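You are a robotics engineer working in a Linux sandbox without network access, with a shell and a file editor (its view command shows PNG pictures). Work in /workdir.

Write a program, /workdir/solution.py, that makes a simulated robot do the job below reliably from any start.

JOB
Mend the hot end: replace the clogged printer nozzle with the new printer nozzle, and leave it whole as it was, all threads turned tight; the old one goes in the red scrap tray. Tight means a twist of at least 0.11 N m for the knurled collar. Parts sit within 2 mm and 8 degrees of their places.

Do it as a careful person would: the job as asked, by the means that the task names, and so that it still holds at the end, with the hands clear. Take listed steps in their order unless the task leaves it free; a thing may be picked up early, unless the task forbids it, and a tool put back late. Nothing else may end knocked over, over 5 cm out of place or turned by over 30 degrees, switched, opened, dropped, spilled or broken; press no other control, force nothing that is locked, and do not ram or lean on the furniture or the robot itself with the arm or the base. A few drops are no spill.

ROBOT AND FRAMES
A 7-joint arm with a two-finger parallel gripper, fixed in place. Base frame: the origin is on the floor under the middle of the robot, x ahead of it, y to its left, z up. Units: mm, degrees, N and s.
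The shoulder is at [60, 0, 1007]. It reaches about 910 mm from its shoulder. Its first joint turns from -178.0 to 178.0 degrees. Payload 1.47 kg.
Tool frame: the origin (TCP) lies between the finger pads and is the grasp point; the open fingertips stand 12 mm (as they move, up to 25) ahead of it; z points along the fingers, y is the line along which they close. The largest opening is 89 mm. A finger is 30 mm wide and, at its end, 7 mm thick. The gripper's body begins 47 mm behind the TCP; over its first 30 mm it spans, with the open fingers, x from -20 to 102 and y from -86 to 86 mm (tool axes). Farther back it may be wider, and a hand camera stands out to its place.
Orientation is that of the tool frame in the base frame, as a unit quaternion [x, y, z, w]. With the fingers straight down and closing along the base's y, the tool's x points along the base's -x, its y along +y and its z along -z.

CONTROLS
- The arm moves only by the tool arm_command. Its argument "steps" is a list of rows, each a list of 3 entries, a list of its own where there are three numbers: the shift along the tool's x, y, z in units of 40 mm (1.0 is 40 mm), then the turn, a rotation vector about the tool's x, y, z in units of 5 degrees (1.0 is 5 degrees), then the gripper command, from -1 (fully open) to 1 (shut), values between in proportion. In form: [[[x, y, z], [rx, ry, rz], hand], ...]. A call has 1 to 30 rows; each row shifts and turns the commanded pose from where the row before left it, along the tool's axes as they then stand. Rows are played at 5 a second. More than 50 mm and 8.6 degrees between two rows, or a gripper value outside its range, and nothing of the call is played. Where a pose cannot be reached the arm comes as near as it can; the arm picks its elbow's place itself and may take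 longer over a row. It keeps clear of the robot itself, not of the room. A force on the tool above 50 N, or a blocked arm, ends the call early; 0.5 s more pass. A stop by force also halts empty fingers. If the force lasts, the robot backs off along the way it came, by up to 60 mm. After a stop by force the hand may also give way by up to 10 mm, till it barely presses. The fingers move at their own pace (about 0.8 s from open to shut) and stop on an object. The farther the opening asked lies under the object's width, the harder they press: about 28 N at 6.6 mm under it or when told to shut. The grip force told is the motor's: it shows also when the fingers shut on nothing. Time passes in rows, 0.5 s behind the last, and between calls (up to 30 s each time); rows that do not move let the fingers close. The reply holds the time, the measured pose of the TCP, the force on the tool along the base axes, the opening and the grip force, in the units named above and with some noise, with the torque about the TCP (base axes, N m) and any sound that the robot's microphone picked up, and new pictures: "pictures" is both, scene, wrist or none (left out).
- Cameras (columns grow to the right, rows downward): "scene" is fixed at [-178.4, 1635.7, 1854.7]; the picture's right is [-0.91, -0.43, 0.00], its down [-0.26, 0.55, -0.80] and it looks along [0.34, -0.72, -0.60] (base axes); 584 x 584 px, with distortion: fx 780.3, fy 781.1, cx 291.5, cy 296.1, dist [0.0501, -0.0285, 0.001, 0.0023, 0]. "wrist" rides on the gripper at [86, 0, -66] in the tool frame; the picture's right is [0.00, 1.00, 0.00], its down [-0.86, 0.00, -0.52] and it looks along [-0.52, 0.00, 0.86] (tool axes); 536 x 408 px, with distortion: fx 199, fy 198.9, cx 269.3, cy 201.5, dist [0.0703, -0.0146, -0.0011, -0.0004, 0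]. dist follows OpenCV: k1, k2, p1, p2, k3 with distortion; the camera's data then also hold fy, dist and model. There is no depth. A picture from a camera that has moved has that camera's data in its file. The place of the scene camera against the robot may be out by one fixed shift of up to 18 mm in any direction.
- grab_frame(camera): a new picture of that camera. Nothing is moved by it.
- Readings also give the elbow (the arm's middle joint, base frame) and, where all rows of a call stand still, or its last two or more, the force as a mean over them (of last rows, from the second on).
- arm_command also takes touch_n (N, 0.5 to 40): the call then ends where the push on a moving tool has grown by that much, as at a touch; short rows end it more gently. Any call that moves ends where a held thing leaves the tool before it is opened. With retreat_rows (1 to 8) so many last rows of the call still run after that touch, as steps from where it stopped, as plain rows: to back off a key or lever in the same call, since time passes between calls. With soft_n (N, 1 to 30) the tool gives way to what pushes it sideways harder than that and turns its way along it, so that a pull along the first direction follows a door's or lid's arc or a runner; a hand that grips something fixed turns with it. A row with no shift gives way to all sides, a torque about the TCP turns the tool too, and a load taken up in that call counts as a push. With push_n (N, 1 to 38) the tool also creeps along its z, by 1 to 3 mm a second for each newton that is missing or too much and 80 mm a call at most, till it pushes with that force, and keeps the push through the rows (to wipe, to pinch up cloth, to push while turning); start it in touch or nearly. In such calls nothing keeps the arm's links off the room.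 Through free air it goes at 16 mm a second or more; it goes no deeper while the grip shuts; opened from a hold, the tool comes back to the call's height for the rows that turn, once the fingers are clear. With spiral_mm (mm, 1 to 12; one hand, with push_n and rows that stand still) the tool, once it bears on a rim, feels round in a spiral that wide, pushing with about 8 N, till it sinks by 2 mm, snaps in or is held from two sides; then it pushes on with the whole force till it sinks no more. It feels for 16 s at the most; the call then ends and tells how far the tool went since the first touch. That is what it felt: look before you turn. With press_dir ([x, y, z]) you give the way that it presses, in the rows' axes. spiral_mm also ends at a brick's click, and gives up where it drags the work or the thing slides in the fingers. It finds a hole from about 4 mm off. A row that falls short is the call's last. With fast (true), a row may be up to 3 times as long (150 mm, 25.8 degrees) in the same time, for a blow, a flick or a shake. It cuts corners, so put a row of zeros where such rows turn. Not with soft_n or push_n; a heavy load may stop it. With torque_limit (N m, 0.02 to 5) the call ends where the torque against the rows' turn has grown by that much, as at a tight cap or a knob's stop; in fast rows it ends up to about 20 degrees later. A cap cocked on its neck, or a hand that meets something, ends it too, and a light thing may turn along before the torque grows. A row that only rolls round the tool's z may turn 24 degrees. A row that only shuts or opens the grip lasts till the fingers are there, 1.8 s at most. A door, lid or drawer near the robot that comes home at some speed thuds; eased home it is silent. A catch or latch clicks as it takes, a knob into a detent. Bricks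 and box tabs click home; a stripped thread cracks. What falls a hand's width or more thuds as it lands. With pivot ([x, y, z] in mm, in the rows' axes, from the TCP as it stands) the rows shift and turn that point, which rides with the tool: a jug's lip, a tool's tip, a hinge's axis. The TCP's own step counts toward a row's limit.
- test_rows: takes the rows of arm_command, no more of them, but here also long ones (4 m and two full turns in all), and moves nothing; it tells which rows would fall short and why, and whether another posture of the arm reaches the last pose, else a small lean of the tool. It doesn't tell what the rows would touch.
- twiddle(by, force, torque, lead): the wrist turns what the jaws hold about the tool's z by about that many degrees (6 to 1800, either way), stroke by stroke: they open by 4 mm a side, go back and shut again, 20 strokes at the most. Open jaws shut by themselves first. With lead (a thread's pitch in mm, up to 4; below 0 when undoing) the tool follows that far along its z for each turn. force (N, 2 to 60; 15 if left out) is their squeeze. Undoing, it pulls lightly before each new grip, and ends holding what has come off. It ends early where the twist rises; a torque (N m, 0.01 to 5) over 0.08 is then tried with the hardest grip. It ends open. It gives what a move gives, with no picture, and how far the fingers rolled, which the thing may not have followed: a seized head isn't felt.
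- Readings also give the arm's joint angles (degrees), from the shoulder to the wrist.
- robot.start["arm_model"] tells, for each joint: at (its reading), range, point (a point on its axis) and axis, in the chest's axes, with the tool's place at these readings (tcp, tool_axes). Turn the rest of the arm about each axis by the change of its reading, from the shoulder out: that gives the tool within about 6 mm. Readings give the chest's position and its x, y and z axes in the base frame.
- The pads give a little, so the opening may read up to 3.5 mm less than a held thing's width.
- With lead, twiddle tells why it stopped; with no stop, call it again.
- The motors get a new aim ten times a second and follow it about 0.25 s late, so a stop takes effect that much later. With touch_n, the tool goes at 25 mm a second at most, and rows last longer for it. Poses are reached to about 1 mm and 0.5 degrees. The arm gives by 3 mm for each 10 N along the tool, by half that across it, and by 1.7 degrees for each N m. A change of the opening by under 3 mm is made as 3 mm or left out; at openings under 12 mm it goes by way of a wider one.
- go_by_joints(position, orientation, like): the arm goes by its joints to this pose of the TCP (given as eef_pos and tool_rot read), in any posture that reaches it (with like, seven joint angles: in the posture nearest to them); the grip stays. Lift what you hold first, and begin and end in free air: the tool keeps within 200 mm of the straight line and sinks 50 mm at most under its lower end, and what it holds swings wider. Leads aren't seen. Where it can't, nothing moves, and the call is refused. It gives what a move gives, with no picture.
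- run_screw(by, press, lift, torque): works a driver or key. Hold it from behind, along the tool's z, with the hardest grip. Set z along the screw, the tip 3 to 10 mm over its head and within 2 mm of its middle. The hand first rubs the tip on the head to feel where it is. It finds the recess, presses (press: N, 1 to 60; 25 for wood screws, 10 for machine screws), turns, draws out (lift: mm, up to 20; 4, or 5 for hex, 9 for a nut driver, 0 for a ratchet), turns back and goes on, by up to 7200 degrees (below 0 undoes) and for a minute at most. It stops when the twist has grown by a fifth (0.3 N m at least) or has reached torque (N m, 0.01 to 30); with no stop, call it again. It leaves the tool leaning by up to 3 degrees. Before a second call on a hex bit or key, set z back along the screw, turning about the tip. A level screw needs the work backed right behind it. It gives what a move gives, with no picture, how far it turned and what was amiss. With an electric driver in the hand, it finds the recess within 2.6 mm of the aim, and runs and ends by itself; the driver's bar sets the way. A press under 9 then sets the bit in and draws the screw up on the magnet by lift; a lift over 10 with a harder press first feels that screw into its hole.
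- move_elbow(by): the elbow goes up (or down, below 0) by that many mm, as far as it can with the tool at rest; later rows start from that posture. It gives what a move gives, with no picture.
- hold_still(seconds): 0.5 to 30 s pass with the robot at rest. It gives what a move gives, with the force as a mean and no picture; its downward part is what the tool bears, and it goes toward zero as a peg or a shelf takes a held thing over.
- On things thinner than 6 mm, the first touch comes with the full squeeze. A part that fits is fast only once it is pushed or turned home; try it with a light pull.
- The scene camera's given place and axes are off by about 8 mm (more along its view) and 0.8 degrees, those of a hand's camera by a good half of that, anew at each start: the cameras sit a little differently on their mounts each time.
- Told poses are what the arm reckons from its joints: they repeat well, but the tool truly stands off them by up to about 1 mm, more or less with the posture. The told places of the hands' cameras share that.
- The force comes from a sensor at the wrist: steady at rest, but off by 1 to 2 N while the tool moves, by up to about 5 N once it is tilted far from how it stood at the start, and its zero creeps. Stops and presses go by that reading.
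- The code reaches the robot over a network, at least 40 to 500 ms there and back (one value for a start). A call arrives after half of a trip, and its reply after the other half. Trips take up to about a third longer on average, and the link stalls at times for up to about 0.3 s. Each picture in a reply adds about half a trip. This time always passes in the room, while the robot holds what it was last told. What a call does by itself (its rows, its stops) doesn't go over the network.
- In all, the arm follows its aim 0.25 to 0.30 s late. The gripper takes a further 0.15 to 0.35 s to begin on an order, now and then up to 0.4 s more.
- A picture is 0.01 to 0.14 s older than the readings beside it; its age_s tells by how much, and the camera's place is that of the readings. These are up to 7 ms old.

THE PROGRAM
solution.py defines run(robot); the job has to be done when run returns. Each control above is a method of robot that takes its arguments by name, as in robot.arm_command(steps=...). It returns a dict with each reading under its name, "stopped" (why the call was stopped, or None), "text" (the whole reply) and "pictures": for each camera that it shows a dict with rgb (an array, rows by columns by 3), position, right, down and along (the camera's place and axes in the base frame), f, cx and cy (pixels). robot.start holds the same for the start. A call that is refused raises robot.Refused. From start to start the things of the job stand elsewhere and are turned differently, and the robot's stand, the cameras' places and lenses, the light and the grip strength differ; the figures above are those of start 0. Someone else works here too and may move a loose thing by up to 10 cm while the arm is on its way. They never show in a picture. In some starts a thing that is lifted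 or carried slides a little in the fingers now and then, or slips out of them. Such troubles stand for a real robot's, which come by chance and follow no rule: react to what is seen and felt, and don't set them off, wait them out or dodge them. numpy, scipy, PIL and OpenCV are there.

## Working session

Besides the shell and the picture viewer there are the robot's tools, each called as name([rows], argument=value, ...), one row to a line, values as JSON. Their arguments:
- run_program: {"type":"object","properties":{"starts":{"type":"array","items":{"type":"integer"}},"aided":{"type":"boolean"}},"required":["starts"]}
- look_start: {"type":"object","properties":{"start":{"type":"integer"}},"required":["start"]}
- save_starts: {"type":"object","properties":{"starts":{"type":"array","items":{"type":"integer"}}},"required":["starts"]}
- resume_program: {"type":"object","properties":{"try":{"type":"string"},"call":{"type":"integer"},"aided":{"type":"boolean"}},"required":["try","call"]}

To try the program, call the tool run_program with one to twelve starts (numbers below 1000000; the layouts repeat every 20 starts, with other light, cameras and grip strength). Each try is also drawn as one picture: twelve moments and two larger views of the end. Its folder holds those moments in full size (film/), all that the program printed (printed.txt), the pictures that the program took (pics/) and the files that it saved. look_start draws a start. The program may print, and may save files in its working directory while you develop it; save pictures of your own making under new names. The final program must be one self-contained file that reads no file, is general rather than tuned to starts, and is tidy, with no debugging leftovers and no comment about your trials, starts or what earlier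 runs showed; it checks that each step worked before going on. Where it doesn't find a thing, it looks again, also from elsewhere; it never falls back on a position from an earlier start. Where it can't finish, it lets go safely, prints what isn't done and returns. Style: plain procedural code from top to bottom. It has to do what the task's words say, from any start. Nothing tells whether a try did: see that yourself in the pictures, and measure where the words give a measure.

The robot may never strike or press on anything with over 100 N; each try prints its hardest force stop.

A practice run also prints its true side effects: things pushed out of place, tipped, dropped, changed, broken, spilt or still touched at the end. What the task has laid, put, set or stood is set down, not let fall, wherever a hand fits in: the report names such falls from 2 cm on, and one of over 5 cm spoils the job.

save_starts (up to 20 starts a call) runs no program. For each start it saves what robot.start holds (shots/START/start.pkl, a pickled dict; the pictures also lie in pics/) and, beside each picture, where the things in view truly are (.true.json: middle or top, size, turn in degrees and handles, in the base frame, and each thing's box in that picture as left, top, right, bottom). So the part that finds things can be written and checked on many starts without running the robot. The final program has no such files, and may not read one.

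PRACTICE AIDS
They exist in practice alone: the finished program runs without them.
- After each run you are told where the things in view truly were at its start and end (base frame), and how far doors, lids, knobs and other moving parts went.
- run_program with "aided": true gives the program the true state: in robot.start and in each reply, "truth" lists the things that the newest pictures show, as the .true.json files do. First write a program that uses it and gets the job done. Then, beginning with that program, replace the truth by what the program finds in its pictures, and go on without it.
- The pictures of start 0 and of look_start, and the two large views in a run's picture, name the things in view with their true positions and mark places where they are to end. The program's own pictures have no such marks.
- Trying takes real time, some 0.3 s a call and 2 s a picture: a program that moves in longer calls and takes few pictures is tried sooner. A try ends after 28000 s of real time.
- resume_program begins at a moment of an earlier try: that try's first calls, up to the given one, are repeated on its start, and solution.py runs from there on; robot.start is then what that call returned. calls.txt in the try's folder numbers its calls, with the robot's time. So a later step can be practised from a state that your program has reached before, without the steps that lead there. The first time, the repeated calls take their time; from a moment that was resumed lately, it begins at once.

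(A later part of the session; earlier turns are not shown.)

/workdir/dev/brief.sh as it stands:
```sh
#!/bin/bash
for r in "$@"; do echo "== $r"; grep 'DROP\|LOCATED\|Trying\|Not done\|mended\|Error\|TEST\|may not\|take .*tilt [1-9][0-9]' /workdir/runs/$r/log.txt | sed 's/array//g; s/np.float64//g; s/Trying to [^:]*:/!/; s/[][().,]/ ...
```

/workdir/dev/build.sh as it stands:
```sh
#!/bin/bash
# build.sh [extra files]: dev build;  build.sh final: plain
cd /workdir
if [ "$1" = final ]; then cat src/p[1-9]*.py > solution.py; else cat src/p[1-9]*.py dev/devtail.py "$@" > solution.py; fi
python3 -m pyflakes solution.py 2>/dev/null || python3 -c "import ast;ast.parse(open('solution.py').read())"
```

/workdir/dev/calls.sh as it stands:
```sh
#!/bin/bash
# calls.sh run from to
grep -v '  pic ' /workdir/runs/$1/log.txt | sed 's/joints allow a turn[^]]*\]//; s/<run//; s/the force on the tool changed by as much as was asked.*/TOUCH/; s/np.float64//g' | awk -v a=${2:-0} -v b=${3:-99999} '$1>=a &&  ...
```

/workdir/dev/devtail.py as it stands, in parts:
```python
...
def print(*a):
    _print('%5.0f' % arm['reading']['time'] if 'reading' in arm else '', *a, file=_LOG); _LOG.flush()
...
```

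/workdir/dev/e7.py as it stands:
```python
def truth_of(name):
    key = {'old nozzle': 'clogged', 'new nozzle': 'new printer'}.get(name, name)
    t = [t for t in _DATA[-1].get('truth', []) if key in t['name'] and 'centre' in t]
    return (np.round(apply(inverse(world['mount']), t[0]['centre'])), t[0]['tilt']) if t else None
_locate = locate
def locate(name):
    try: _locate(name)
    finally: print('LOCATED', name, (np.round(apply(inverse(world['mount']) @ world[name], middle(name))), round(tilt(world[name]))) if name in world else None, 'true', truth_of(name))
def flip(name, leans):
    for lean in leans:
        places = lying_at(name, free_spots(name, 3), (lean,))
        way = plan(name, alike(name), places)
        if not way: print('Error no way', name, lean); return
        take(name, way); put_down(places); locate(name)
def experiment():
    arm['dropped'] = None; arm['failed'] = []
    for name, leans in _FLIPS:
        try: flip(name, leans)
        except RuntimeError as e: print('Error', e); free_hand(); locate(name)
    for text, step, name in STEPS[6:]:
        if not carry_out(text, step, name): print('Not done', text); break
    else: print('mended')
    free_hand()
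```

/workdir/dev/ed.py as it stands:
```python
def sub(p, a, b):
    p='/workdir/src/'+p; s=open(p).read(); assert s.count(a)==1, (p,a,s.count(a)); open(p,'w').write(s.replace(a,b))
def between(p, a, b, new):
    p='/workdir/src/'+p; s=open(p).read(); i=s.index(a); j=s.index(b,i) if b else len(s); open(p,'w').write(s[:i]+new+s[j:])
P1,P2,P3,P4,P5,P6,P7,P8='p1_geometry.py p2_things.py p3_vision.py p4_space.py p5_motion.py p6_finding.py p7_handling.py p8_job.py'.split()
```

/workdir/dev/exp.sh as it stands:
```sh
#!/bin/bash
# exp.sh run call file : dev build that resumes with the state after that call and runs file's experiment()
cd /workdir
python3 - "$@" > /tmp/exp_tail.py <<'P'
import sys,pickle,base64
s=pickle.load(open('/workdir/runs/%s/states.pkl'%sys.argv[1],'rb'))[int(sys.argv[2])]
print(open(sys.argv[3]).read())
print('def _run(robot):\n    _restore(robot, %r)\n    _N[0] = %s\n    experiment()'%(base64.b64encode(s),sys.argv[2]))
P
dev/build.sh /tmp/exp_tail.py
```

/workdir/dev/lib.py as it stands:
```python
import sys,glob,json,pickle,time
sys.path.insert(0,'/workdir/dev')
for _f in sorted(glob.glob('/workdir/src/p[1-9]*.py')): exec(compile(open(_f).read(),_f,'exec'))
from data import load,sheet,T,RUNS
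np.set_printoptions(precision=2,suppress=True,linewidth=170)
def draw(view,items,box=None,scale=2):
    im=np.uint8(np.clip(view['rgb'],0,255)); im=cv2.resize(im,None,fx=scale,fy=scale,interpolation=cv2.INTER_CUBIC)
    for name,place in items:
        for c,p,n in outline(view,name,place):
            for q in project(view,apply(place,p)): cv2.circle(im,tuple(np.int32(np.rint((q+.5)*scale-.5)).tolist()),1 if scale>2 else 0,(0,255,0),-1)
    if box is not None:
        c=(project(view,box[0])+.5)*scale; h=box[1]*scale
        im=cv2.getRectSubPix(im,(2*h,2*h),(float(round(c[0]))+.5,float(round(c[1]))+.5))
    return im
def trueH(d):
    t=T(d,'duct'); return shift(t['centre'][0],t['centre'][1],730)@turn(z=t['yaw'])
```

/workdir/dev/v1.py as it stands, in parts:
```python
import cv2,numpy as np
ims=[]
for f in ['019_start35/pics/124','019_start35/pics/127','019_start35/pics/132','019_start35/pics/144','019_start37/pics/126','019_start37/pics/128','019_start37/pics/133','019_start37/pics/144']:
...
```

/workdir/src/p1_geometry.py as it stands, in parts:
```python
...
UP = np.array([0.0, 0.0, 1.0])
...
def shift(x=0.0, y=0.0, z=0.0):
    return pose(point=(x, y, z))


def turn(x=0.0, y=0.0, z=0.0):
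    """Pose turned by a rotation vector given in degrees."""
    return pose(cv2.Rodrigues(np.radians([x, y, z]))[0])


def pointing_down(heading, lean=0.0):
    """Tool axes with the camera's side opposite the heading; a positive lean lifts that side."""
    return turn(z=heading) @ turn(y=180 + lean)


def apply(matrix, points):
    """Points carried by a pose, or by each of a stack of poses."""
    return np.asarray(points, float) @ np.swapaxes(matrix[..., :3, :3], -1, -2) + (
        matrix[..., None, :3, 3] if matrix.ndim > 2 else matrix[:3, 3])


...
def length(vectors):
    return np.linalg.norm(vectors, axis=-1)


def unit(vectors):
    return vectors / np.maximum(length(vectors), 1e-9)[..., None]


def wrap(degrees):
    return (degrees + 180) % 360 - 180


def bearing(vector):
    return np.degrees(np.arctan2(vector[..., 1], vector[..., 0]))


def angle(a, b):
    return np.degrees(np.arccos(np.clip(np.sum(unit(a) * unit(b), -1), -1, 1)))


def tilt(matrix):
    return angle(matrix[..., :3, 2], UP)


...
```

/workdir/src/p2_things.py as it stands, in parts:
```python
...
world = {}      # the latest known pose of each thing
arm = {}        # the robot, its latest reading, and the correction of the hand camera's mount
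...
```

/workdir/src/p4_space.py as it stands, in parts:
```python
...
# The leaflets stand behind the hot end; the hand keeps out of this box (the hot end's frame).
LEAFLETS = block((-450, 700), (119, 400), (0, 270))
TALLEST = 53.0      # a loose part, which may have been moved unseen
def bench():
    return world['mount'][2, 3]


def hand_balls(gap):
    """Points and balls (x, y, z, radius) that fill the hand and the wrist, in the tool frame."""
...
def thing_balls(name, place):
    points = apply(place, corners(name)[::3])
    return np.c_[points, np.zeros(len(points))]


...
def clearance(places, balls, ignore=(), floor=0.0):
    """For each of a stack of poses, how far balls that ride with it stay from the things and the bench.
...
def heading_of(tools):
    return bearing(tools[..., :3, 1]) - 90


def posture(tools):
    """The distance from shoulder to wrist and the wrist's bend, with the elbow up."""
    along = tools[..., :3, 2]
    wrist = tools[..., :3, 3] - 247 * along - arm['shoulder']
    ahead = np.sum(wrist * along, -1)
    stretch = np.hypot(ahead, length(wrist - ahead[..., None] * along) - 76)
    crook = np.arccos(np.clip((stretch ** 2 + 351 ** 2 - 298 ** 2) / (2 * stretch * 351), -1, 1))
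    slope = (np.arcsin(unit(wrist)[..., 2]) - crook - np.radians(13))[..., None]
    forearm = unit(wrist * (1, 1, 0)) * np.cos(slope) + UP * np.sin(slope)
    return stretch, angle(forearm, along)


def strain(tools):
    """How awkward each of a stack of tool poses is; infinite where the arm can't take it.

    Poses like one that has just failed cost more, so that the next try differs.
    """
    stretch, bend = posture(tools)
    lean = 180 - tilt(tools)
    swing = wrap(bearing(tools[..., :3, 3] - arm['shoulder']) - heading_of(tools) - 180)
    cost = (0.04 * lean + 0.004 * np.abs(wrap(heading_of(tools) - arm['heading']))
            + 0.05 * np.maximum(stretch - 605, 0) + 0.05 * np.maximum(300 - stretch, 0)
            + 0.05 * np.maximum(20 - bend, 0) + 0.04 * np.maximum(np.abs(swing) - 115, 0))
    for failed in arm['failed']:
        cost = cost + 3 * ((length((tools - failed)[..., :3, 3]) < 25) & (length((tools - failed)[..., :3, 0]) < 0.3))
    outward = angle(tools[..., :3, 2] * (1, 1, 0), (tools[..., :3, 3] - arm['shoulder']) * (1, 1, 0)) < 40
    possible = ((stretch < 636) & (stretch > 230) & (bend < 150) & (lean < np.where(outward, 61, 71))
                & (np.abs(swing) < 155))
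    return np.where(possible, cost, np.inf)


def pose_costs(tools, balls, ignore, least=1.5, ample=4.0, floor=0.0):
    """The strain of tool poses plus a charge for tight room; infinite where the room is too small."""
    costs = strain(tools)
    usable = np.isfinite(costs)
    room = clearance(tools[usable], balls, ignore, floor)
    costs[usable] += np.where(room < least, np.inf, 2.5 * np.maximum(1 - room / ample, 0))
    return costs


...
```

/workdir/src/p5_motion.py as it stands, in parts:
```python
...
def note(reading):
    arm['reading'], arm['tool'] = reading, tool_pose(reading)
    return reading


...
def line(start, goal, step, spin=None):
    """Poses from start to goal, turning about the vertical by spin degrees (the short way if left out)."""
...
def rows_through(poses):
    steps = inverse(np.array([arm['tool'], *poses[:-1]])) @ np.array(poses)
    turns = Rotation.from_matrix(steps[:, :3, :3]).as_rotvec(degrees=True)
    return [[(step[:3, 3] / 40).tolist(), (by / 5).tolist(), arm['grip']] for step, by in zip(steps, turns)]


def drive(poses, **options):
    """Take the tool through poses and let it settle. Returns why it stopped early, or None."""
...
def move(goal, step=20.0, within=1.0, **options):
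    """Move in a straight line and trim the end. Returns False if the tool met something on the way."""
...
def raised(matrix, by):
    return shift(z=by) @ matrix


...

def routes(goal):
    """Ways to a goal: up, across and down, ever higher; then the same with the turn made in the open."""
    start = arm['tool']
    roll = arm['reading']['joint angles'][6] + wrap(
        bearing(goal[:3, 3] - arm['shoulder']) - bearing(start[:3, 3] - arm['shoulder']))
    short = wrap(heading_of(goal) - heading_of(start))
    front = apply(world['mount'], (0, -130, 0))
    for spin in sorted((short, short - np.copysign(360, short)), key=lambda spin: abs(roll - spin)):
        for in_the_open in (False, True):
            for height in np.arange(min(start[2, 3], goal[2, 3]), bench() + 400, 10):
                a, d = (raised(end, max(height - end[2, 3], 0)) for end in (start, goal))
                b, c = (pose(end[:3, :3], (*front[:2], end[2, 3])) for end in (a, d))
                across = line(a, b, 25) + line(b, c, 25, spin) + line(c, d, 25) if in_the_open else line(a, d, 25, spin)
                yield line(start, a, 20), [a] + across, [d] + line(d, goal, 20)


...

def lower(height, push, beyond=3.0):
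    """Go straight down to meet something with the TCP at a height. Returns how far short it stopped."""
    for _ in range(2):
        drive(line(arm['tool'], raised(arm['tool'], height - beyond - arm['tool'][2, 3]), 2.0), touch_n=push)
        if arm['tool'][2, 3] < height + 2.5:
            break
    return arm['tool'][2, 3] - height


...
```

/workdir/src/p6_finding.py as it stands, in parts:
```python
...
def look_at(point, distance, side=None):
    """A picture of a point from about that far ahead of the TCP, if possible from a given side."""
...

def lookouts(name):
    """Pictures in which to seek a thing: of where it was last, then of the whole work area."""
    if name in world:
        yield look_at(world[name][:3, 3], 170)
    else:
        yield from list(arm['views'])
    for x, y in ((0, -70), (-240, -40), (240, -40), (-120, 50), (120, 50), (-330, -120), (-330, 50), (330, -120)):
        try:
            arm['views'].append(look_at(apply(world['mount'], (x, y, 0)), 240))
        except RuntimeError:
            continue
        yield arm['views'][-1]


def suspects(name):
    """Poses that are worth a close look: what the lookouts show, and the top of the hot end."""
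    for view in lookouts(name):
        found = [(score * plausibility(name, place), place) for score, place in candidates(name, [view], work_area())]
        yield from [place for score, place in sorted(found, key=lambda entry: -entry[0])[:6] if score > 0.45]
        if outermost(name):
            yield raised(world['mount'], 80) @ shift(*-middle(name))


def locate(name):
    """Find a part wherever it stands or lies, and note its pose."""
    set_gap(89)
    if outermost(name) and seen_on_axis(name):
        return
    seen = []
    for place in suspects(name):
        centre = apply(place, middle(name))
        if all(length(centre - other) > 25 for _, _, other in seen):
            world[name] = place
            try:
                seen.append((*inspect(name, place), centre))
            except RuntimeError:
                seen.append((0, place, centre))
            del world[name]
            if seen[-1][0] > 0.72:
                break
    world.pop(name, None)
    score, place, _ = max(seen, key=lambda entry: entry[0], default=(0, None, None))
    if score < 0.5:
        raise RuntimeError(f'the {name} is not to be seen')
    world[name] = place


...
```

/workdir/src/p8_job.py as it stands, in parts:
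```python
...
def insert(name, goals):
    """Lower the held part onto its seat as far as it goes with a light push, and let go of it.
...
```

```bash
cd /workdir/dev; cat > e_.py <<'P'
from ed import *
between(P4,'def posture(','def pose_costs','''def posture(tools):
    """With the elbow up: the distance from shoulder to wrist, the wrist's bend and the forearm's roll."""
    along = tools[..., :3, 2]
    wrist = tools[..., :3, 3] - 247 * along - arm['shoulder']
    ahead = np.sum(wrist * along, -1)
    stretch = np.hypot(ahead, length(wrist - ahead[..., None] * along) - 76)
    crook = np.arccos(np.clip((stretch ** 2 + 351 ** 2 - 298 ** 2) / (2 * stretch * 351), -1, 1))
    slope = (np.arcsin(unit(wrist)[..., 2]) - crook - np.radians(13))[..., None]
    outward = unit(wrist * (1, 1, 0))
    forearm, under = outward * np.cos(slope) + UP * np.sin(slope), outward * np.sin(slope) - UP * np.cos(slope)
    return stretch, angle(forearm, along), angle(np.cross(forearm, along), np.cross(forearm, under))


def strain(tools):
    """How awkward each of a stack of tool poses is; infinite where the arm can't take it.

    Poses like one that has just failed cost more, so that the next try differs.
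    """
    stretch, bend, roll = posture(tools)
    lean = 180 - tilt(tools)
    swing = wrap(bearing(tools[..., :3, 3] - arm['shoulder']) - heading_of(tools) - 180)
    cost = (0.04 * lean + 0.004 * np.abs(wrap(heading_of(tools) - arm['heading']))
            + 0.05 * np.maximum(stretch - 605, 0) + 0.05 * np.maximum(300 - stretch, 0)
            + 0.05 * np.maximum(35 - bend, 0) + 0.04 * np.maximum(np.abs(swing) - 115, 0))
    for failed in arm['failed']:
        cost = cost + 3 * ((length((tools - failed)[..., :3, 3]) < 25) & (length((tools - failed)[..., :3, 0]) < 0.3))
    possible = (stretch < 636) & (stretch > 230) & (bend > 20) & (roll < 105) & (lean < 71) & (np.abs(swing) < 155)
    return np.where(possible, cost, np.inf)


''')
between(P5,'def routes(','def lower(','''def route(goal, height, spin, upright):
    """Poses up to a height, across, and down to a goal; if upright, the hand turns so before the hot end."""
    start = arm['tool']
    a, d = (raised(end, max(height - end[2, 3], 0)) for end in (start, goal))
    front = apply(world['mount'], (0, -130, 0))
    b, c = (shift(*front[:2], end[2, 3]) @ pointing_down(heading_of(end)) for end in (a, d))
    across = line(a, b, 25) + line(b, c, 25, spin) + line(c, d, 25) if upright else line(a, d, 25, spin)
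    return line(start, a, 20), [a] + across, [d] + line(d, goal, 20)


def reachable(poses):
    """Ask the robot whether it can follow a path."""
    rows = rows_through(poses[::-1 - len(poses) // 30][::-1])
    text = arm['robot'].test_rows(steps=rows)['text']
    if 'every row is in reach' not in text: print('TEST', text[-150:])
    return 'every row is in reach' in text


def free_route(goal):
    """The lowest route that the arm can follow and that keeps the hand, and what it holds, clear of everything."""
    start, balls, ignore = arm['tool'], hand_balls(arm['reading']['finger_gap']), ()
    if arm['held']:
        balls, ignore = np.vstack([balls, thing_balls(*arm['held'][:2])]), {arm['held'][0]}
    floor = TALLEST - 8 if length((goal - start)[:2, 3]) > 15 else 0
    last_joint = arm['reading']['joint angles'][6] + wrap(
        bearing(goal[:3, 3] - arm['shoulder']) - bearing(start[:3, 3] - arm['shoulder']))
    short = wrap(heading_of(goal) - heading_of(start))
    spins = sorted((short, short - np.copysign(360, short)), key=lambda spin: abs(last_joint - spin))
    for margin, spin, upright in itertools.product((10, 4, 0), spins, (False, True)):
        for height in np.arange(min(start[2, 3], goal[2, 3]), bench() + 400, 10):
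            rise, across, descent = route(goal, height, spin, upright)
            stretch, bend, roll = posture(np.array(across))
            if (stretch.max() < 642 and bend[1:].min() > 12 and roll[1:].max() < 115
                    and clearance(np.array(across), balls, ignore, floor).min() > margin):
                if reachable(rise + across + descent):
                    return rise + across + descent
                break
    arm['failed'].append(goal)
    raise RuntimeError('there is no free way for the hand')


def unwind():
    """Bring a wrist that has turned over back to its usual posture, high over the bench."""
    drive(line(arm['tool'], raised(arm['tool'], bench() + 380 - arm['tool'][2, 3]), 20))
    side = bearing(world['mount'][:3, 3] - arm['shoulder'])
    ready = shift(*arm['shoulder'] + apply(turn(z=side), (330, 0, 100))) @ pointing_down(side + 180)
    if arm['tool'][2, 3] > bench() + 320:
        note(arm['robot'].go_by_joints(position=ready[:3, 3].tolist(), like=[float(side), -25, 0, 120, 0, 85, 0],
                                       orientation=Rotation.from_matrix(ready[:3, :3]).as_quat().tolist()))


def keep_elbow_up():
    """The elbow wanders to the side as the arm moves about; bring it back over the arm."""
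    wrist = apply(arm['tool'], (0, 0, -247)) - arm['shoulder']
    if abs((arm['reading']['elbow'] - arm['shoulder']) @ unit(np.cross(UP, wrist))) > 70:
        note(arm['robot'].move_elbow(by=250))


def travel(goal, within=2.0):
    """Take the hand to a goal in free air."""
    if arm['reading']['joint angles'][5] < 0 or abs(arm['reading']['joint angles'][4]) > 145:
        unwind()
    for _ in range(5):
        stopped = drive(free_route(goal))
        if stopped:
            raise RuntimeError(f'the arm was stopped: {stopped}')
        keep_elbow_up()
        miss = length((arm['tool'] - goal)[:3, 3])
        if miss < 10:
            break
    if miss > 10 or (miss > within and not move(goal, within=within)):
        raise RuntimeError('the arm did not get to where it was sent')


''')
sub(P1,'import cv2\n','import itertools\n\nimport cv2\n')
between(P6,'def lookouts(','def suspects','''def lookouts(name):
    """Pictures in which to seek a thing: of where it was last, then of the whole work area."""
    aims = [(apply(world['mount'], (x, y, 0)), 240)
            for x, y in ((0, -70), (-240, -40), (240, -40), (-120, 50), (120, 50), (-330, -120), (-330, 50), (330, -120))]
    if name in world:
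        aims.insert(0, (world[name][:3, 3], 170))
    else:
        yield from list(arm['views'])
    for point, distance in aims:
        try:
            arm['views'].append(look_at(point, distance))
        except RuntimeError:
            continue
        yield arm['views'][-1]


''')
sub(P6,'if seen[-1][0] > 0.72:','if seen[-1][0] > 0.66:')
P
python3 e_.py; cd ..; cat > /tmp/x.py <<'P'
def experiment():
    arm['dropped'] = None; arm['failed'] = []
    print('J', arm['reading']['joint angles'], arm['reading']['elbow'])
    r = note(arm['robot'].move_elbow(by=250)); print(r['text'].replace('\n', ' | '))
    goal = shift(*world['mount'][:3, 3]) @ shift(z=135) @ pointing_down(arm['heading'])
    travel(goal)
    print('J', arm['reading']['joint angles'], arm['reading']['elbow'])
P
grep -n "call 30[0-9] " runs/025_start3/log.txt | cut -c1-80; head -3 runs/025_start3/calls.txt; wc -l runs/025_start3/calls.txt; dev/exp.sh 025_start3 308 /tmp/x.py
```

```text
250:  666   call 301 drive<travel<look_at<lookouts 15  [194.7  -0.2 204.1] F [-0
251:  670   call 302 snap<snap<look_at<lookouts 1  [194.7  -0.2 204.1] F [-0.22,
253:  671   call 304 drive<travel<look_at<inspect 10  [238.3  -0.6 113.5] F [-0.
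254:  674   call 305 snap<snap<look_at<inspect 1  [238.3  -0.6 113.5] F [-0.24, 
256:  675   call 307 drive<travel<look_at<inspect 12  [232.4  13.5 114.4] F [0.0
257:  678   call 308 snap<snap<look_at<inspect 1  [232.5  13.5 114.4] F [0.02, -
1 0.8 s arm_command
2 4.8 s test_rows
3 9.2 s arm_command
932 runs/025_start3/calls.txt
```

resume_program(try="025_start3", call=308, aided=true)

```text
start 3: the program ran to its end; ended at 693 s after 5 calls; force stops 0; side effects: none; picture: runs/026_start3/film.png
truly, at the start (base frame, mm): new printer nozzle middle [506.0, 177.0, 756.0], turned 8.0 degrees; blue silicone sock middle [460.0, 300.0, 791.0], turned -90.0 degrees; orange cooling duct middle [460.0, 300.0, 798.0], turned -90.0 degrees; clogged printer nozzle middle [460.0, 300.0, 793.0], turned -90.0 degrees; red scrap tray top [351.0, 134.0, 734.0], turned -126.0 degrees; red scrap tray middle [351.0, 134.0, 741.0], turned -126.0 degrees; nozzle stand middle [470.0, 560.0, 748.0], turned -90.0 degrees
truly, at the end (base frame, mm):
```

```bash
cd /workdir; cut -c1-600 runs/026_start3/log.txt
```

```text
  678 J [36.3, 31.2, -37.7, 102.9, -156.8, -53.8, 33.5] [230.1, 84.9, 1236.1]
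  678   call 309 experiment<_run<run<<module> 0 {'by': 250} [232.5  13.6 113.9] F [0.0, -0.4, -0.3] gap 88.8 0.1 out of reach, approached as far as the arm can: row 1
  680 time: 679.5 | eef_pos: [473.7, 67.0, 844.7] | tool_rot: [0.382, 0.924, 0.001, 0.0] | ft_force: [0.0, -0.4, -0.3] | wrist_torque: [0.05, 0.0, -0.02] | finger_gap: 88.8 | grasp_force: 0.1 | joint angles: [22.4, 27.7, -18.0, 102.1, -169.5, -51.8, 44.6] | elbow: [232.9, 54.1, 1243.0] | out of reach, approached as far as the arm can: row 1 | chest position: [-0.0, 0.1, 1007.0] | chest axes: [[1.0, 0.0, 0.0], [0.0, 1.0, 0.0], [0.0, 0.0, 1.0]]
  680   call 310 drive<unwind<travel<experiment 16  [233.3  12.3 379.3] F [-0.07, -0.01, 0.18] gap 88.8 0.0 
  683   call 311 unwind<travel<experiment<_run 0 {'position': [324.37033978128, 197.60524915538463, 1107.0], 'like': [36.76259742519238, -25, 0, 120, 0, 85, 0], 'orientation': [0.9489789886402792, 0.31533930791969583, -5.810820404482052e-17, 1.9308963704459856e-17]} [ 102.  -136.6  376. ] F [0.1, -0.1, 0.2] gap 88.8 0.0 
  689   call 313 drive<travel<experiment<_run 18  [ -1.3  -0.6 134.7] F [0.12, 0.09, -0.29] gap 88.8 0.1 
  693 J [37.3, 12.9, -0.5, 118.5, 0.5, 48.6, -53.4] [153.0, 70.0, 1281.1]
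```

```bash
cd /workdir; cat dev/v3.py; for x in "new nozzle:98" "collar:90" "collar:180" "sock:90" "sock:180" "duct:59" "duct:180" "old nozzle:98"; do echo "== $x"; timeout 250 python3 dev/v3.py "$x" 1 8 2>&1 | tail -9 | cut -c1-200; done
```

```text
from lib import *
import os
rng=np.random.default_rng(int(sys.argv[2]))
S=pickle.load(open('/workdir/runs/015_start3/states.pkl','rb'))
runs='013_start8 015_start10 015_start3 015_start6 017_start0 017_start1 017_start4 018_start2 018_start5 018_start9 018_start11 018_start13'.split()
name,lean=sys.argv[1].split(':'); lean=float(lean)
def desc(w): return '%.1f/g%.1f/%d/%d'%(w['cost'],w['grip'],180-tilt(w['from']@w['grasp']),w['opening']-w['width'])+('s' if w['width']==5 else '')
for r in runs[:int(sys.argv[3]) if len(sys.argv)>3 else 99]:
    S=pickle.load(open('/workdir/runs/%s/states.pkl'%r,'rb'))
    w,a=next(s for s in map(pickle.loads,S.values()) if 'new nozzle' in s[0] and 'old nozzle' in s[0] and s[1]['held'])
    world.clear(); world.update(w); arm.update(a); arm['failed']=[]; arm['held']=None
    for n in ('duct','sock','collar'): world[n]=free_spots(n)[0]
    world['old nozzle']=raised(world['tray'],4)
    if name in('collar','sock','duct'): world['new nozzle']=seat('new nozzle')
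    if name in('sock','duct'): world['collar']=seat('collar')
    if name=='duct': world['sock']=seat('sock')
    while True:
        p=rng.normal((0,-40),(90,55)); place=lying_at(name,[world['mount']@shift(*p)],(lean,))[rng.integers(48)]
        if abs(p[0])<55 and abs(p[1])<40: place=raised(place,7.2)
        if clearance(place[None],thing_balls(name,shift(*middle(name))@np.diag([.9,.9,.4,1])@shift(*-middle(name))),{name},floor=-np.inf)[0]>0 and clearance(place[None],thing_balls(name,np.eye(4)),{name},floor=-np.inf)[0]>0 and length(p)>30: break
    world[name]=place; goals=raised(seat(name),PROUD[name])@turns_of(name); out=[]; t0=time.time()
    for _ in range(5):
        way=plan(name,alike(name),goals)
        direct=way['cost'] if way else np.inf
        cost,first,places=plan_regrasp(name,goals) if direct>4 else (np.inf,None,None)
        if way and direct<=cost: out.append('OK '+desc(way)); break
        if not first: out.append('STUCK'); break
        way=first
        arm['held']=(name,inverse(way['grasp']),way['width']); arm['opening']=way['opening']
        g=easiest(places); out.append('%s->%d(%d)'%(desc(way),tilt(g),180-tilt(tool_for(g)))); arm['held']=None
        t=tilt(g); rest=max([x for x in RESTS[name] if x<=t+1]); ax=unit(np.cross(UP,g[:3,2])) if t>1 else UP
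        g=pose(turn(*ax*(rest-t))[:3,:3]@g[:3,:3],g[:3,3]); world[name]=raised(g,bench()-apply(g,corners(name))[:,2].min()+rng.normal()*.3)
    print(r[4:],np.round(p),' '.join(out),'%.0fs'%(time.time()-t0),flush=True)
== new nozzle:98
start8 [-117.   10.] 1.8/g8.5/1/22->98(1) OK 7.8/g7.0/68/22 3s
start10 [-48.  -8.] 9.9/g9.8/29/6s->98(2) OK 7.9/g6.4/68/22 6s
start3 [-66. -49.] 1.9/g8.5/1/22->98(1) OK 7.7/g6.4/68/22 3s
start6 [  4. -56.] 3.4/g8.4/16/22s->98(7) OK 7.8/g6.4/68/22 9s
start0 [-23. -40.] OK 7.2/g7.9/28/22 1s
start1 [116.  15.] OK 7.6/g7.0/68/22 1s
start4 [-244. -144.] OK 7.6/g7.0/68/22 1s
start2 [20. 76.] 2.9/g15.6/14/22s->98(1) OK 8.4/g7.0/68/22 3s
== collar:90
start8 [-117.   10.] 2.1/g11.7/9/22->44(35) OK 0.1/g7.9/0/22 1s
start10 [ 26. -38.] 2.3/g12.3/5/22->44(39) OK 0.1/g7.9/0/22 2s
start3 [-66. -49.] 4.3/g7.9/0/22->44(45) OK 0.3/g7.9/0/22 2s
start6 [  4. -56.] 4.8/g12.3/15/22->44(49) OK 0.5/g7.9/0/22 6s
start0 [-23. -40.] 2.2/g9.0/37/22->45(9) OK 0.1/g7.9/0/22 2s
start1 [  91. -189.] OK 4.3/g8.0/69/22 1s
start4 [-170.  -50.] 2.0/g11.7/9/22->45(35) OK 0.6/g7.9/0/22 2s
start2 [20. 76.] STUCK 10s
== collar:180
start8 [31.  5.] 7.3/g5.6/59/22->102(17) 2.2/g12.3/5/22->44(40) OK 0.6/g7.9/0/22 4s
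start10 [ 40. -70.] 5.1/g8.0/69/22->102(7) 1.8/g9.0/35/22->44(9) OK 0.1/g7.9/0/22 3s
start3 [ 26. -38.] 5.6/g7.9/9/22->102(67) 1.8/g11.1/14/22->44(30) OK 0.5/g7.9/0/22 5s
start6 [  4. -56.] 4.9/g8.0/69/22->102(7) 2.4/g12.3/15/22->44(40) OK 0.5/g7.9/0/22 4s
start0 [-25.  31.] 2.2/g7.9/0/22->180(0) 4.7/g8.0/69/22->102(7) 2.0/g11.7/9/22->45(35) OK 0.1/g7.9/0/22 9s
start1 [-16. -63.] 6.0/g7.9/9/22->102(67) 1.9/g11.1/14/22->45(30) OK 0.4/g7.9/0/22 3s
start4 [-100.  -61.] 4.9/g8.0/70/22->102(7) 1.9/g11.7/9/22->45(35) OK 0.6/g7.9/0/22 2s
start2 [ 60. -68.] 5.8/g8.1/59/22->102(17) 2.1/g8.7/39/22->45(5) OK 0.2/g7.9/0/22 3s
== sock:90
start8 [-117.   10.] 3.2/g14.6/24/22->25(45) OK 0.1/g14.3/0/22 3s
start10 [ 26. -38.] OK 4.7/g8.8/24/22 1s
start3 [ 49. -81.] OK 4.2/g14.7/28/22 2s
start6 [-23. -40.] 5.8/g12.9/38/11->24(40) OK 0.4/g14.3/0/22 8s
start0 [116.  15.] 3.5/g14.3/0/22->25(64) OK 0.0/g14.3/0/22 7s
start1 [-16. -63.] OK 4.7/g14.7/45/22 1s
start4 [-100.  -61.] 3.3/g14.6/24/22->25(45) OK 0.3/g14.3/0/22 2s
start2 [-148.  -31.] 5.2/g17.3/15/22->24(69) OK 0.1/g14.3/0/22 1s
== sock:180
start8 [-117.   10.] 3.1/g14.5/35/22->105(40) 2.8/g14.7/28/22->25(40) OK 0.1/g14.3/0/22 4s
start10 [ 52. -20.] 3.1/g14.6/39/22->105(34) OK 3.6/g14.4/69/22 2s
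start3 [ 49. -81.] 3.0/g14.3/9/22->105(64) OK 3.6/g14.8/35/22 1s
start6 [-26. -83.] 3.0/g14.3/5/22->105(69) 2.7/g15.6/9/22->25(54) OK 0.4/g14.3/0/22 6s
start0 [-25.  31.] 5.8/g14.3/5/22->105(69) 3.0/g17.3/5/22->25(59) OK 0.0/g14.3/0/22 19s
start1 [-16. -63.] 3.1/g14.4/14/22->105(60) OK 3.6/g14.8/39/22 2s
start4 [20. 76.] 4.2/g14.3/10/22->105(64) OK 3.6/g14.7/24/22 6s
start2 [184.  -4.] 3.0/g14.5/35/22->105(40) 2.7/g14.8/39/22->25(24) OK 0.0/g14.3/0/22 4s
== duct:59
start8 [-117.   10.] 3.1/g23.0/8/12->9(40) OK 0.4/g8.0/0/22 2s
start10 [ 49. -81.] 3.8/g22.8/4/12->9(44) OK 0.7/g8.0/0/22 10s
start3 [-26. -83.] 4.1/g23.0/8/12->9(39) OK 0.7/g8.0/0/22 8s
start6 [  91. -189.] 6.7/g26.2/16/12->9(65) OK 0.7/g8.0/0/22 3s
start0 [20. 76.] STUCK 79s
start1 [-34.  72.] STUCK 54s
start4 [-148.  -31.] 3.4/g22.8/0/12->9(49) OK 0.4/g8.0/0/22 0s
start2 [-110.  -78.] 4.4/g25.7/10/12->9(60) OK 0.4/g8.0/0/22 0s
== duct:180
start8 [-117.   10.] 1.2/g21.8/0/12->180(0) 5.2/g22.0/19/12->90(70) OK 4.4/g18.0/19/12 9s
start10 [ 52. -20.] 1.6/g21.8/0/12->180(0) 4.6/g22.0/19/12->90(70) 3.0/g22.5/23/12->9(25) OK 0.7/g8.0/0/22 14s
start3 [-15. -67.] 6.1/g22.5/35/12->90(54) 3.1/g23.0/8/12->9(39) OK 0.3/g8.0/0/22 11s
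start6 [-26. -83.] 5.2/g26.7/70/12->90(20) 3.3/g23.0/8/12->9(39) OK 0.7/g8.0/0/22 5s
start0 [116.  15.] 4.8/g25.0/59/12->90(30) 3.6/g23.0/8/12->9(40) OK 0.4/g8.0/0/22 5s
start1 [20. 76.] STUCK 5s
start4 [-100.  -61.] 4.7/g22.1/24/12->90(65) 3.0/g23.0/8/12->9(39) OK 0.4/g8.0/0/22 5s
start2 [ -46. -131.] 7.2/g22.0/19/12->90(70) OK 4.4/g18.0/19/12 4s
== old nozzle:98
Traceback (most recent call last):
  File "/workdir/dev/v3.py", line 21, in <module>
    world[name]=place; goals=raised(seat(name),PROUD[name])@turns_of(name); out=[]; t0=time.time()
                                               ~~~~~^^^^^^
KeyError: 'old nozzle'
```

```bash
cd /workdir; sed -i 's/LEAFLETS = block((-450, 700), (119, 400), (0, 270))/LEAFLETS = block((-450, 700), (128, 400), (0, 270))/' src/p4_space.py; (cat dev/e7.py; echo "_FLIPS=[('collar',(80,160)),('sock',(80,160)),('duct',(70,150)),('new nozzle',(98,))]") > /tmp/x.py; dev/exp.sh 015_start3 96 /tmp/x.py
```

```text
(no output)
```

resume_program(try="015_start3", call=96, aided=true)

```text
start 3: the program ran to its end; ended at 1174 s after 475 calls; force stops 0; side effects: none; picture: runs/027_start3/film.png
truly, at the start (base frame, mm): new printer nozzle middle [506.0, 177.0, 756.0], turned 8.0 degrees; blue silicone sock middle [460.0, 300.0, 791.0], turned -90.0 degrees; orange cooling duct middle [460.0, 300.0, 798.0], turned -90.0 degrees; clogged printer nozzle middle [460.0, 300.0, 793.0], turned -90.0 degrees; red scrap tray top [351.0, 134.0, 734.0], turned -126.0 degrees; red scrap tray middle [351.0, 134.0, 741.0], turned -126.0 degrees; nozzle stand middle [470.0, 560.0, 748.0], turned -90.0 degrees
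truly, at the end (base frame, mm): new printer nozzle middle [460.0, 300.0, 793.0], turned 15.0 degrees; blue silicone sock middle [460.0, 300.0, 791.0], turned -97.0 degrees; orange cooling duct middle [460.0, 300.0, 798.0], turned 90.0 degrees; clogged printer nozzle middle [350.0, 134.0, 760.0], turned -114.0 degrees; red scrap tray top [351.0, 134.0, 734.0], turned -126.0 degrees; red scrap tray middle [351.0, 134.0, 741.0], turned -126.0 degrees; control unit leaflet middle [681.0, 115.0, 863.0], turned 90.0 degrees; skate bearing middle [470.0, -252.0, 750.0], turned -146.0 degrees; yellow axle pin middle [361.0, -274.0, 745.0], turned -90.0 degrees
```

```bash
cd /workdir; dev/brief.sh 027_start3; grep 'insert\|early\|in hand' runs/027_start3/log.txt | grep -v '  call \|  pic ' | tail -22 | cut -c1-140; grep -c keep_elbow runs/027_start3/log.txt; grep -c unwind runs/027_start3/log.txt
```

```text
== 027_start3
 316 L collar -102 -110 13 90 true -102 -110 13 90
 316 take collar 558 tilt 90 lean 00 -0 -218 -15 50
 370 L collar 210 -2 6 180 true 210 -2 6 180
 416 L sock 1 -120 17 90 true -0 -121 17 90
 416 take sock 298 tilt 90 lean 150 -0 -215 82 58
 460 L sock -94 -99 14 180 true -95 -100 13 180
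 525 L duct -187 -89 14 59 true -187 -90 15 59
 525 take duct 542 tilt 59 lean 510 0 118 196 89
 574 L duct -7 -127 17 180 true -7 -128 17 180
 601 Error the new nozzle slipped out of the fingers
 637 L new nozzle 125 46 25 0 true 124 46 25 0
 677 take collar 452 tilt 180 lean 700 -0 -164 -122 50
 724 L collar -133 6 13 90 true -134 6 13 90
 724 take collar 186 tilt 90 lean 100 -0 -214 103 50
 772 L collar 197 3 6 0 true 198 3 5 0
 887 take sock 30 tilt 180 lean 300 0 111 -53 58
 930 L sock -126 -50 17 90 true -126 -51 17 90
 930 take sock 36 tilt 90 lean 200 0 209 216 58
 966 take duct 48 tilt 180 lean 350 0 6 9 89
 984 ! the duct slipped out of the fingers
 1006 L duct -26 -157 17 180 true None
 1006 take duct 498 tilt 180 lean 350 0 6 9 89
 1056 L duct -67 -104 14 59 true -68 -105 15 59
 1056 take duct 308 tilt 59 lean 90 0 8 242 89
 1106 L duct -126 -48 17 0 true -126 -49 17 0
 1172 mended
  290 in hand collar 0.85 0.6 [-0.6 -0.1  0.2] [-0.   0.   0.1]
  345 in hand collar 0.71 1.2 [-0.8  0.1  0.6] [-0.   0.4  0.8]
  391 in hand sock 0.4 2.5 [-1.1  0.   1.5] [ 0.  -1.6 -0.6]
  434 in hand sock 0.61 3.0 [-0.7 -0.1  0.9] [-0.   1.5 -5.5]
  499 in hand duct 0.75 2.7 [-1.5 -0.2  2. ] [-0.  -0.6 -0. ]
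  550 in hand duct 0.84 1.2 [-0.5 -0.   0.5] [-0.2 -0.7 -0.3]
  663 in hand new nozzle 0.68 1.9 [ 1.  -0.1 -0. ] [-0.1  2.1  0.3]
  671 insert new nozzle 0 -2.0 [ 0.1 -0.3 -2. ]
  698 in hand collar 0.72 1.0 [-0.4 -0.   0.3] [-0.  -0.6 -1.8]
  748 in hand collar 0.69 1.1 [-0.2  0.   0.7] [0.  1.1 2.1]
  788 in hand collar 0.97 1.5 [-0.9 -0.1  0.8] [-0.1 -0.9 -1. ]
  794 insert collar 0 -0.1 [-0.5  0.1 -0.1]
  905 in hand sock 0.55 1.1 [-0.3  0.   0.6] [-0.  -1.   0.7]
  949 in hand sock 0.54 1.7 [-0.7  0.   0.6] [-0.   1.5 -1.5]
  954 early sock 23.9 [ 0.6 -0.4 23.9]
  958 insert sock 0 -1.1 [ 0.7 -0.4 -1.1]
 1031 in hand duct 0.95 1.5 [ 0.6 -0.1 -0.3] [ 0.4 -0.8  0.9]
 1082 in hand duct 0.95 2.1 [ 0.6 -0.2  0.8] [-0.3  2.8  0. ]
 1128 in hand duct 0.97 0.5 [-0.3 -0.  -0.1] [-0.1 -0.3  0. ]
 1135 insert duct 0 -0.5 [-0.3 -0.2 -0.5]
6
0
```

```bash
cd /workdir; dev/calls.sh 027_start3 574 640 190 | head -32; echo ...; dev/calls.sh 027_start3 966 1006 190 | head -30
```

```text
  574   call 269 snap<snap<look_at<inspect 1  [ -14.3 -150.9  116.1] F [1.02, 0.61, -0.17] gap 88.8 0.0 
  574 inspect duct [  -7. -127.   17.] [(0.98, 180, 1), (0.97, 180, 2), (0.97, 180, 3), (0.97, 180, 4)]
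  574 LOCATED duct (array([  -7., -127.,   17.]), 180) true (array([  -7., -128.,   17.]), 180)
  574 take new nozzle 8.41 tilt 0 lean 30.0 [ -0.  -19.3  54.8] 34
  574   call 271 drive<travel<reach_round<take 30  [ 86.4 -24.5 276. ] F [-0.5, -0.3, -0.4] gap 88.8 0.0 
  583   call 272 drive<travel<reach_round<take 25  [143.7  46.9  95.6] F [0.91, -0.53, -1.09] gap 88.8 0.0 
  589   call 273 set_gap<reach_round<take<flip 1  [143.7  47.   95.7] F [0.74, -0.69, -1.1] gap 33.5 0.1 
  590   call 274 snap<snap<reach_round<take 1  [143.7  46.9  95.7] F [0.72, -0.63, -1.11] gap 33.5 0.0 
  591 refit new nozzle 0.96 [-0.4  0.7  0.1]
  591   call 275 drive<move<reach_round<take 13 {'touch_n': 4} [142.2  45.9  53.2] F [0.8, -0.68, -0.93] gap 33.5 0.1 
  594   call 276 snap<snap<reach_round<take 1  [142.2  45.9  53.4] F [0.85, -0.62, -0.89] gap 33.5 0.0 
  595 refit new nozzle 0.87 [-0.  -0.7  0. ]
  595   call 277 drive<move<reach_round<take 3 {'touch_n': 4} [142.9  47.1  54.3] F [0.63, -0.7, -0.94] gap 33.5 0.1 
  596   call 278 set_gap<take<flip<experiment 1  [142.8  47.1  54.3] F [0.58, -0.67, -0.95] gap 11.9 27.7 
  598   call 280 drive<travel<hover<put_down 30  [132.9  37.4 268.6] F [0.5, -0.2, -0.8] gap 0.0 22.2 heard: thud stopped in row 13: the held thing left the tool; the commanded pose is now t
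  601 Error the new nozzle slipped out of the fingers
  601   call 281 set_gap<free_hand<experiment<_run 1  [132.9  37.2 268.4] F [0.6, -0.47, -0.8] gap 5.9 0.0 
  602   call 282 drive<free_hand<experiment<_run 3  [132.9  37.2 268.4] F [0.57, -0.51, -0.84] gap 5.9 0.1 
  603   call 283 set_gap<locate<locate<experiment 1  [132.9  37.2 268.4] F [0.58, -0.51, -0.82] gap 88.8 0.1 
  605   call 285 drive<travel<seen_on_axis<locate 30  [  0.2   0.4 305.1] F [0.2, -0.2, 0.1] gap 88.8 0.1 
  612   call 286 drive<travel<seen_on_axis<locate 11  [  0.1   0.9 135. ] F [0.3, -0.22, 0.02] gap 88.8 0.1 
  615   call 287 snap<snap<seen_on_axis<locate 1  [  0.1   0.9 135.2] F [0.02, -0.36, 0.25] gap 88.8 0.1 
  615 on axis new nozzle [0.14 0.11 0.1  0.07 0.11 0.12 0.12 0.06 0.04 0.08 0.1  0.09] [ 0.1  0.  -0.4]
  615   call 289 drive<travel<look_at<lookouts 12  [107.2  33.3 169.4] F [0.27, 0.1, 0.04] gap 88.8 0.1 
  619   call 290 snap<snap<look_at<lookouts 1  [107.2  33.2 169.4] F [0.23, 0.27, -0.03] gap 88.8 0.1 
  619   call 292 drive<travel<look_at<inspect 12  [103.   33.5 125.4] F [0.51, 0.54, 0.0] gap 88.8 0.0 
  624   call 293 snap<snap<look_at<inspect 1  [103.   33.5 125.4] F [0.54, 0.6, -0.02] gap 88.8 0.0 
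  625   call 295 drive<travel<look_at<inspect 30  [131.9  32.9 275.3] F [0.0, -0.1, -0.5] gap 88.8 0.0 
  632   call 296 drive<travel<look_at<inspect 21  [145.6  33.2 124.9] F [0.63, -0.42, -0.73] gap 88.8 0.0 
  636   call 297 snap<snap<look_at<inspect 1  [145.6  33.2 125.1] F [0.5, -0.42, -0.55] gap 88.8 0.0 
  637 inspect new nozzle [124.  46.  26.] [(0.93, 0, 0), (0.93, 0, 1), (0.92, 0, 2), (0.88, 0, 7)]
  637 LOCATED new nozzle (array([125.,  46.,  25.]), 0) true (array([124.,  46.,  25.]), 0)
...
  966 on axis sock [0.83 0.83 0.28 0.13 0.13 0.29 0.29 0.28 0.07 0.06] [ 0.1 -0.2 -0.5]
  966 take duct 4.8 tilt 180 lean 35.0 [0. 6. 9.] 89
  966   call 448 drive<travel<reach_round<take 16  [ -12.2 -130.8   67.8] F [0.6, 0.72, -0.4] gap 58.1 0.0 
  971   call 449 set_gap<reach_round<take<fetch 1  [ -12.2 -130.8   67.8] F [0.55, 0.66, -0.22] gap 88.8 0.1 
  972   call 450 snap<snap<reach_round<take 1  [ -12.2 -130.8   67.8] F [0.55, 0.7, -0.22] gap 88.8 0.1 
  973 refit duct 0.98 [-0.4 -0.3  0.2]
  973   call 451 drive<move<reach_round<take 13 {'touch_n': 4} [ -11.3 -130.    24.4] F [0.55, 0.9, -0.26] gap 88.8 0.0 
  976   call 452 drive<move<reach_round<take 3 {'touch_n': 4} [ -11.8 -130.8   26. ] F [0.59, 0.95, -0.4] gap 88.8 0.0 
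  977   call 453 snap<snap<reach_round<take 1  [ -11.8 -130.8   25.9] F [0.61, 0.98, -0.43] gap 88.8 0.0 
  978 refit duct 0.81 [ 0.4 -0.2 -0. ]
  978   call 454 set_gap<take<fetch<put_on 1  [ -11.8 -130.6   26.5] F [0.67, 0.98, 0.12] gap 76.7 27.7 
  980   call 456 drive<travel<hover<put_down 25  [ -47.6 -116.9   95.7] F [0.0, 0.0, -0.6] gap 0.0 13.4 stopped in row 14: the held thing left the tool; the commanded pose is now the measure
  984 Trying to press on the duct: the duct slipped out of the fingers.
  984   call 457 set_gap<free_hand<carry_out<experiment 1  [ -47.7 -116.9   95.7] F [0.02, -0.02, -0.83] gap 5.9 0.1 
  985   call 458 drive<free_hand<carry_out<experiment 6  [ -47.1 -116.4  134.8] F [-0.04, -0.49, -0.47] gap 5.9 0.1 
  987   call 459 set_gap<locate<locate<take_stock 1  [ -47.1 -116.4  134.7] F [-0.07, -0.48, -0.48] gap 88.8 0.0 
  989   call 461 drive<travel<seen_on_axis<locate 12  [ -0.1   0.  135.4] F [0.19, 0.0, -0.03] gap 88.8 0.1 
  992   call 462 snap<snap<seen_on_axis<locate 1  [ -0.1  -0.1 135.3] F [0.18, 0.0, 0.01] gap 88.8 0.1 
  992 on axis duct [0.06 0.07 0.06 0.06 0.06 0.07 0.08 0.08 0.  ] [-0.   0.  28.5]
  992   call 464 drive<travel<look_at<lookouts 12  [ -46.8 -113.3  170.3] F [-0.42, 0.2, -0.51] gap 88.8 0.1 
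  996   call 465 snap<snap<look_at<lookouts 1  [ -46.8 -113.3  170.2] F [-0.24, 0.17, -0.63] gap 88.8 0.1 
  996   call 467 drive<travel<look_at<inspect 10  [  -5.9 -157.4  118. ] F [-0.07, 0.16, -0.44] gap 88.8 0.1 
 1000   call 468 snap<snap<look_at<inspect 1  [  -5.9 -157.4  118. ] F [-0.07, 0.09, -0.31] gap 88.8 0.0 
 1000   call 470 drive<travel<look_at<inspect 19  [ -32.7 -180.4  115.6] F [0.63, 0.68, -0.57] gap 88.8 0.0 
 1005   call 471 snap<snap<look_at<inspect 1  [ -32.7 -180.4  115.6] F [0.66, 0.63, -0.59] gap 88.8 0.1 
 1006 inspect duct [ -26. -157.   17.] [(0.97, 180, 1), (0.97, 180, 2), (0.97, 180, 3), (0.97, 180, 0)]
 1006 LOCATED duct (array([ -26., -157.,   17.]), 180) true None
 1006 take duct 4.98 tilt 180 lean 35.0 [0. 6. 9.] 89
 1006   call 473 drive<travel<reach_round<take 28  [ -26.4 -151.6   67.6] F [-1.01, -0.16, -0.42] gap 88.8 0.1 
```

```bash
cd /workdir/dev; cat > e_.py <<'P'
from ed import *
sub(P5,'''    for margin, spin, upright in itertools.product((10, 4, 0), spins, (False, True)):
        for height in np.arange(min(start[2, 3], goal[2, 3]), bench() + 400, 10):
''','''    low, high = sorted((start[2, 3], goal[2, 3]))
    for ceiling, margin, spin, upright in itertools.product((190, 400), (10, 4, 0), spins, (False, True)):
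        for height in np.arange(low, max(high + 10, bench() + ceiling), 10):
''')
P
python3 e_.py; cd ..; (cat dev/e7.py; echo "_FLIPS=[('new nozzle',(98,)),('old nozzle',(98,))]") > /tmp/x.py; sed -i 's/STEPS\[6:\]/STEPS[5:]/' /tmp/x.py; dev/exp.sh 015_start3 96 /tmp/x.py
```

```text
(no output)
```

resume_program(try="015_start3", call=96, aided=true)

```text
start 3: the program ran to its end; ended at 1339 s after 446 calls; force stops 0; side effects: he duct on the floor; picture: runs/028_start3/film.png
truly, at the start (base frame, mm): new printer nozzle middle [506.0, 177.0, 756.0], turned 8.0 degrees; blue silicone sock middle [460.0, 300.0, 791.0], turned -90.0 degrees; orange cooling duct middle [460.0, 300.0, 798.0], turned -90.0 degrees; clogged printer nozzle middle [460.0, 300.0, 793.0], turned -90.0 degrees; red scrap tray top [351.0, 134.0, 734.0], turned -126.0 degrees; red scrap tray middle [351.0, 134.0, 741.0], turned -126.0 degrees; nozzle stand middle [470.0, 560.0, 748.0], turned -90.0 degrees
truly, at the end (base frame, mm): new printer nozzle middle [460.0, 300.0, 793.0], turned -149.0 degrees; blue silicone sock middle [461.0, 300.0, 791.0], turned -88.0 degrees; orange cooling duct middle [-242.0, 279.0, 18.0], turned 30.0 degrees; clogged printer nozzle middle [348.0, 136.0, 743.0], turned 79.0 degrees; red scrap tray top [351.0, 134.0, 734.0], turned -126.0 degrees; red scrap tray middle [351.0, 134.0, 741.0], turned -126.0 degrees; yellow axle pin middle [361.0, -274.0, 745.0], turned -90.0 degrees; skate bearing middle [470.0, -252.0, 750.0], turned -146.0 degrees; control unit leaflet middle [681.0, 115.0, 863.0], turned 90.0 degrees; yellow axle pin middle [361.0, -320.0, 745.0], turned -90.0 degrees; pin board middle [360.0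, -320.0, 736.0], turned -90.0 degrees; bearing stand middle [470.0, -320.0, 741.0], turned -90.0 degrees; yellow axle pin middle [361.0, -366.0, 745.0], turned -90.0 degrees
```

```bash
cd /workdir; dev/brief.sh 028_start3; grep 'insert\|early\|in hand\|set down' runs/028_start3/log.txt | grep -v '  call \|  pic ' | tail -22 | cut -c1-140; cat runs/028_start3/printed.txt | head
```

```text
== 028_start3
 319 L new nozzle 210 -3 9 98 true 210 -3 8 98
 531 L old nozzle 108 -0 9 98 true 108 1 8 98
 531 take old nozzle 32 tilt 98 lean 70 -0 -228 84 27
 573 take new nozzle 756 tilt 98 lean 680 -0 -201 543 34
 800 ! the duct does not sit in its place
 822 L duct 1 -5 67 1 true 1 -6 67 1
 897 ! the duct has not snapped home
 981 L duct None true 23 -703 -713 180
 981 ! the duct is not to be seen
 1096 L duct None true 23 -703 -713 180
 1096 ! the duct is not to be seen
 1336 Not done press on the duct
  294 in hand new nozzle 0.77 2.2 [ 0.5  0.3 -1.1] [-0.1 -2.1  3.2]
  297 set down new nozzle -1.6
  342 in hand old nozzle 0.8 1.3 [-0.3  0.3 -0.2] [-0.  -1.   2.8]
  346 set down old nozzle 1.4
  554 in hand old nozzle 0.25 1.0 [-0.5  0.  -0.6] [0.  0.  1.5]
  566 set down old nozzle -0.5
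  595 in hand new nozzle 0.84 1.4 [ 0.7 -0.2 -0.6] [ 0.1  0.5 -2.3]
  599 early new nozzle 27.4 [ 0.3  0.3 27.4]
  606 insert new nozzle 0 -2.8 [-0.3  1.6 -2.8]
  628 in hand collar 0.97 1.4 [-0.9 -0.   0.7] [-0.  -0.8 -0.8]
  632 insert collar 0 1.5 [ 0.3 -0.1  1.5]
  741 in hand sock 0.46 1.4 [-0.9  0.   0.8] [0.  0.3 0.2]
  748 insert sock 0 -0.6 [-0.1  0.  -0.6]
  770 in hand duct 0.97 0.5 [-0.4  0.   0.3] [-0.2 -0.  -0.2]
  776 early duct 6.8 [-0.1 -0.3  6.8]
  794 insert duct 0 2.3 [-6.1 -2.1  2.3]
```

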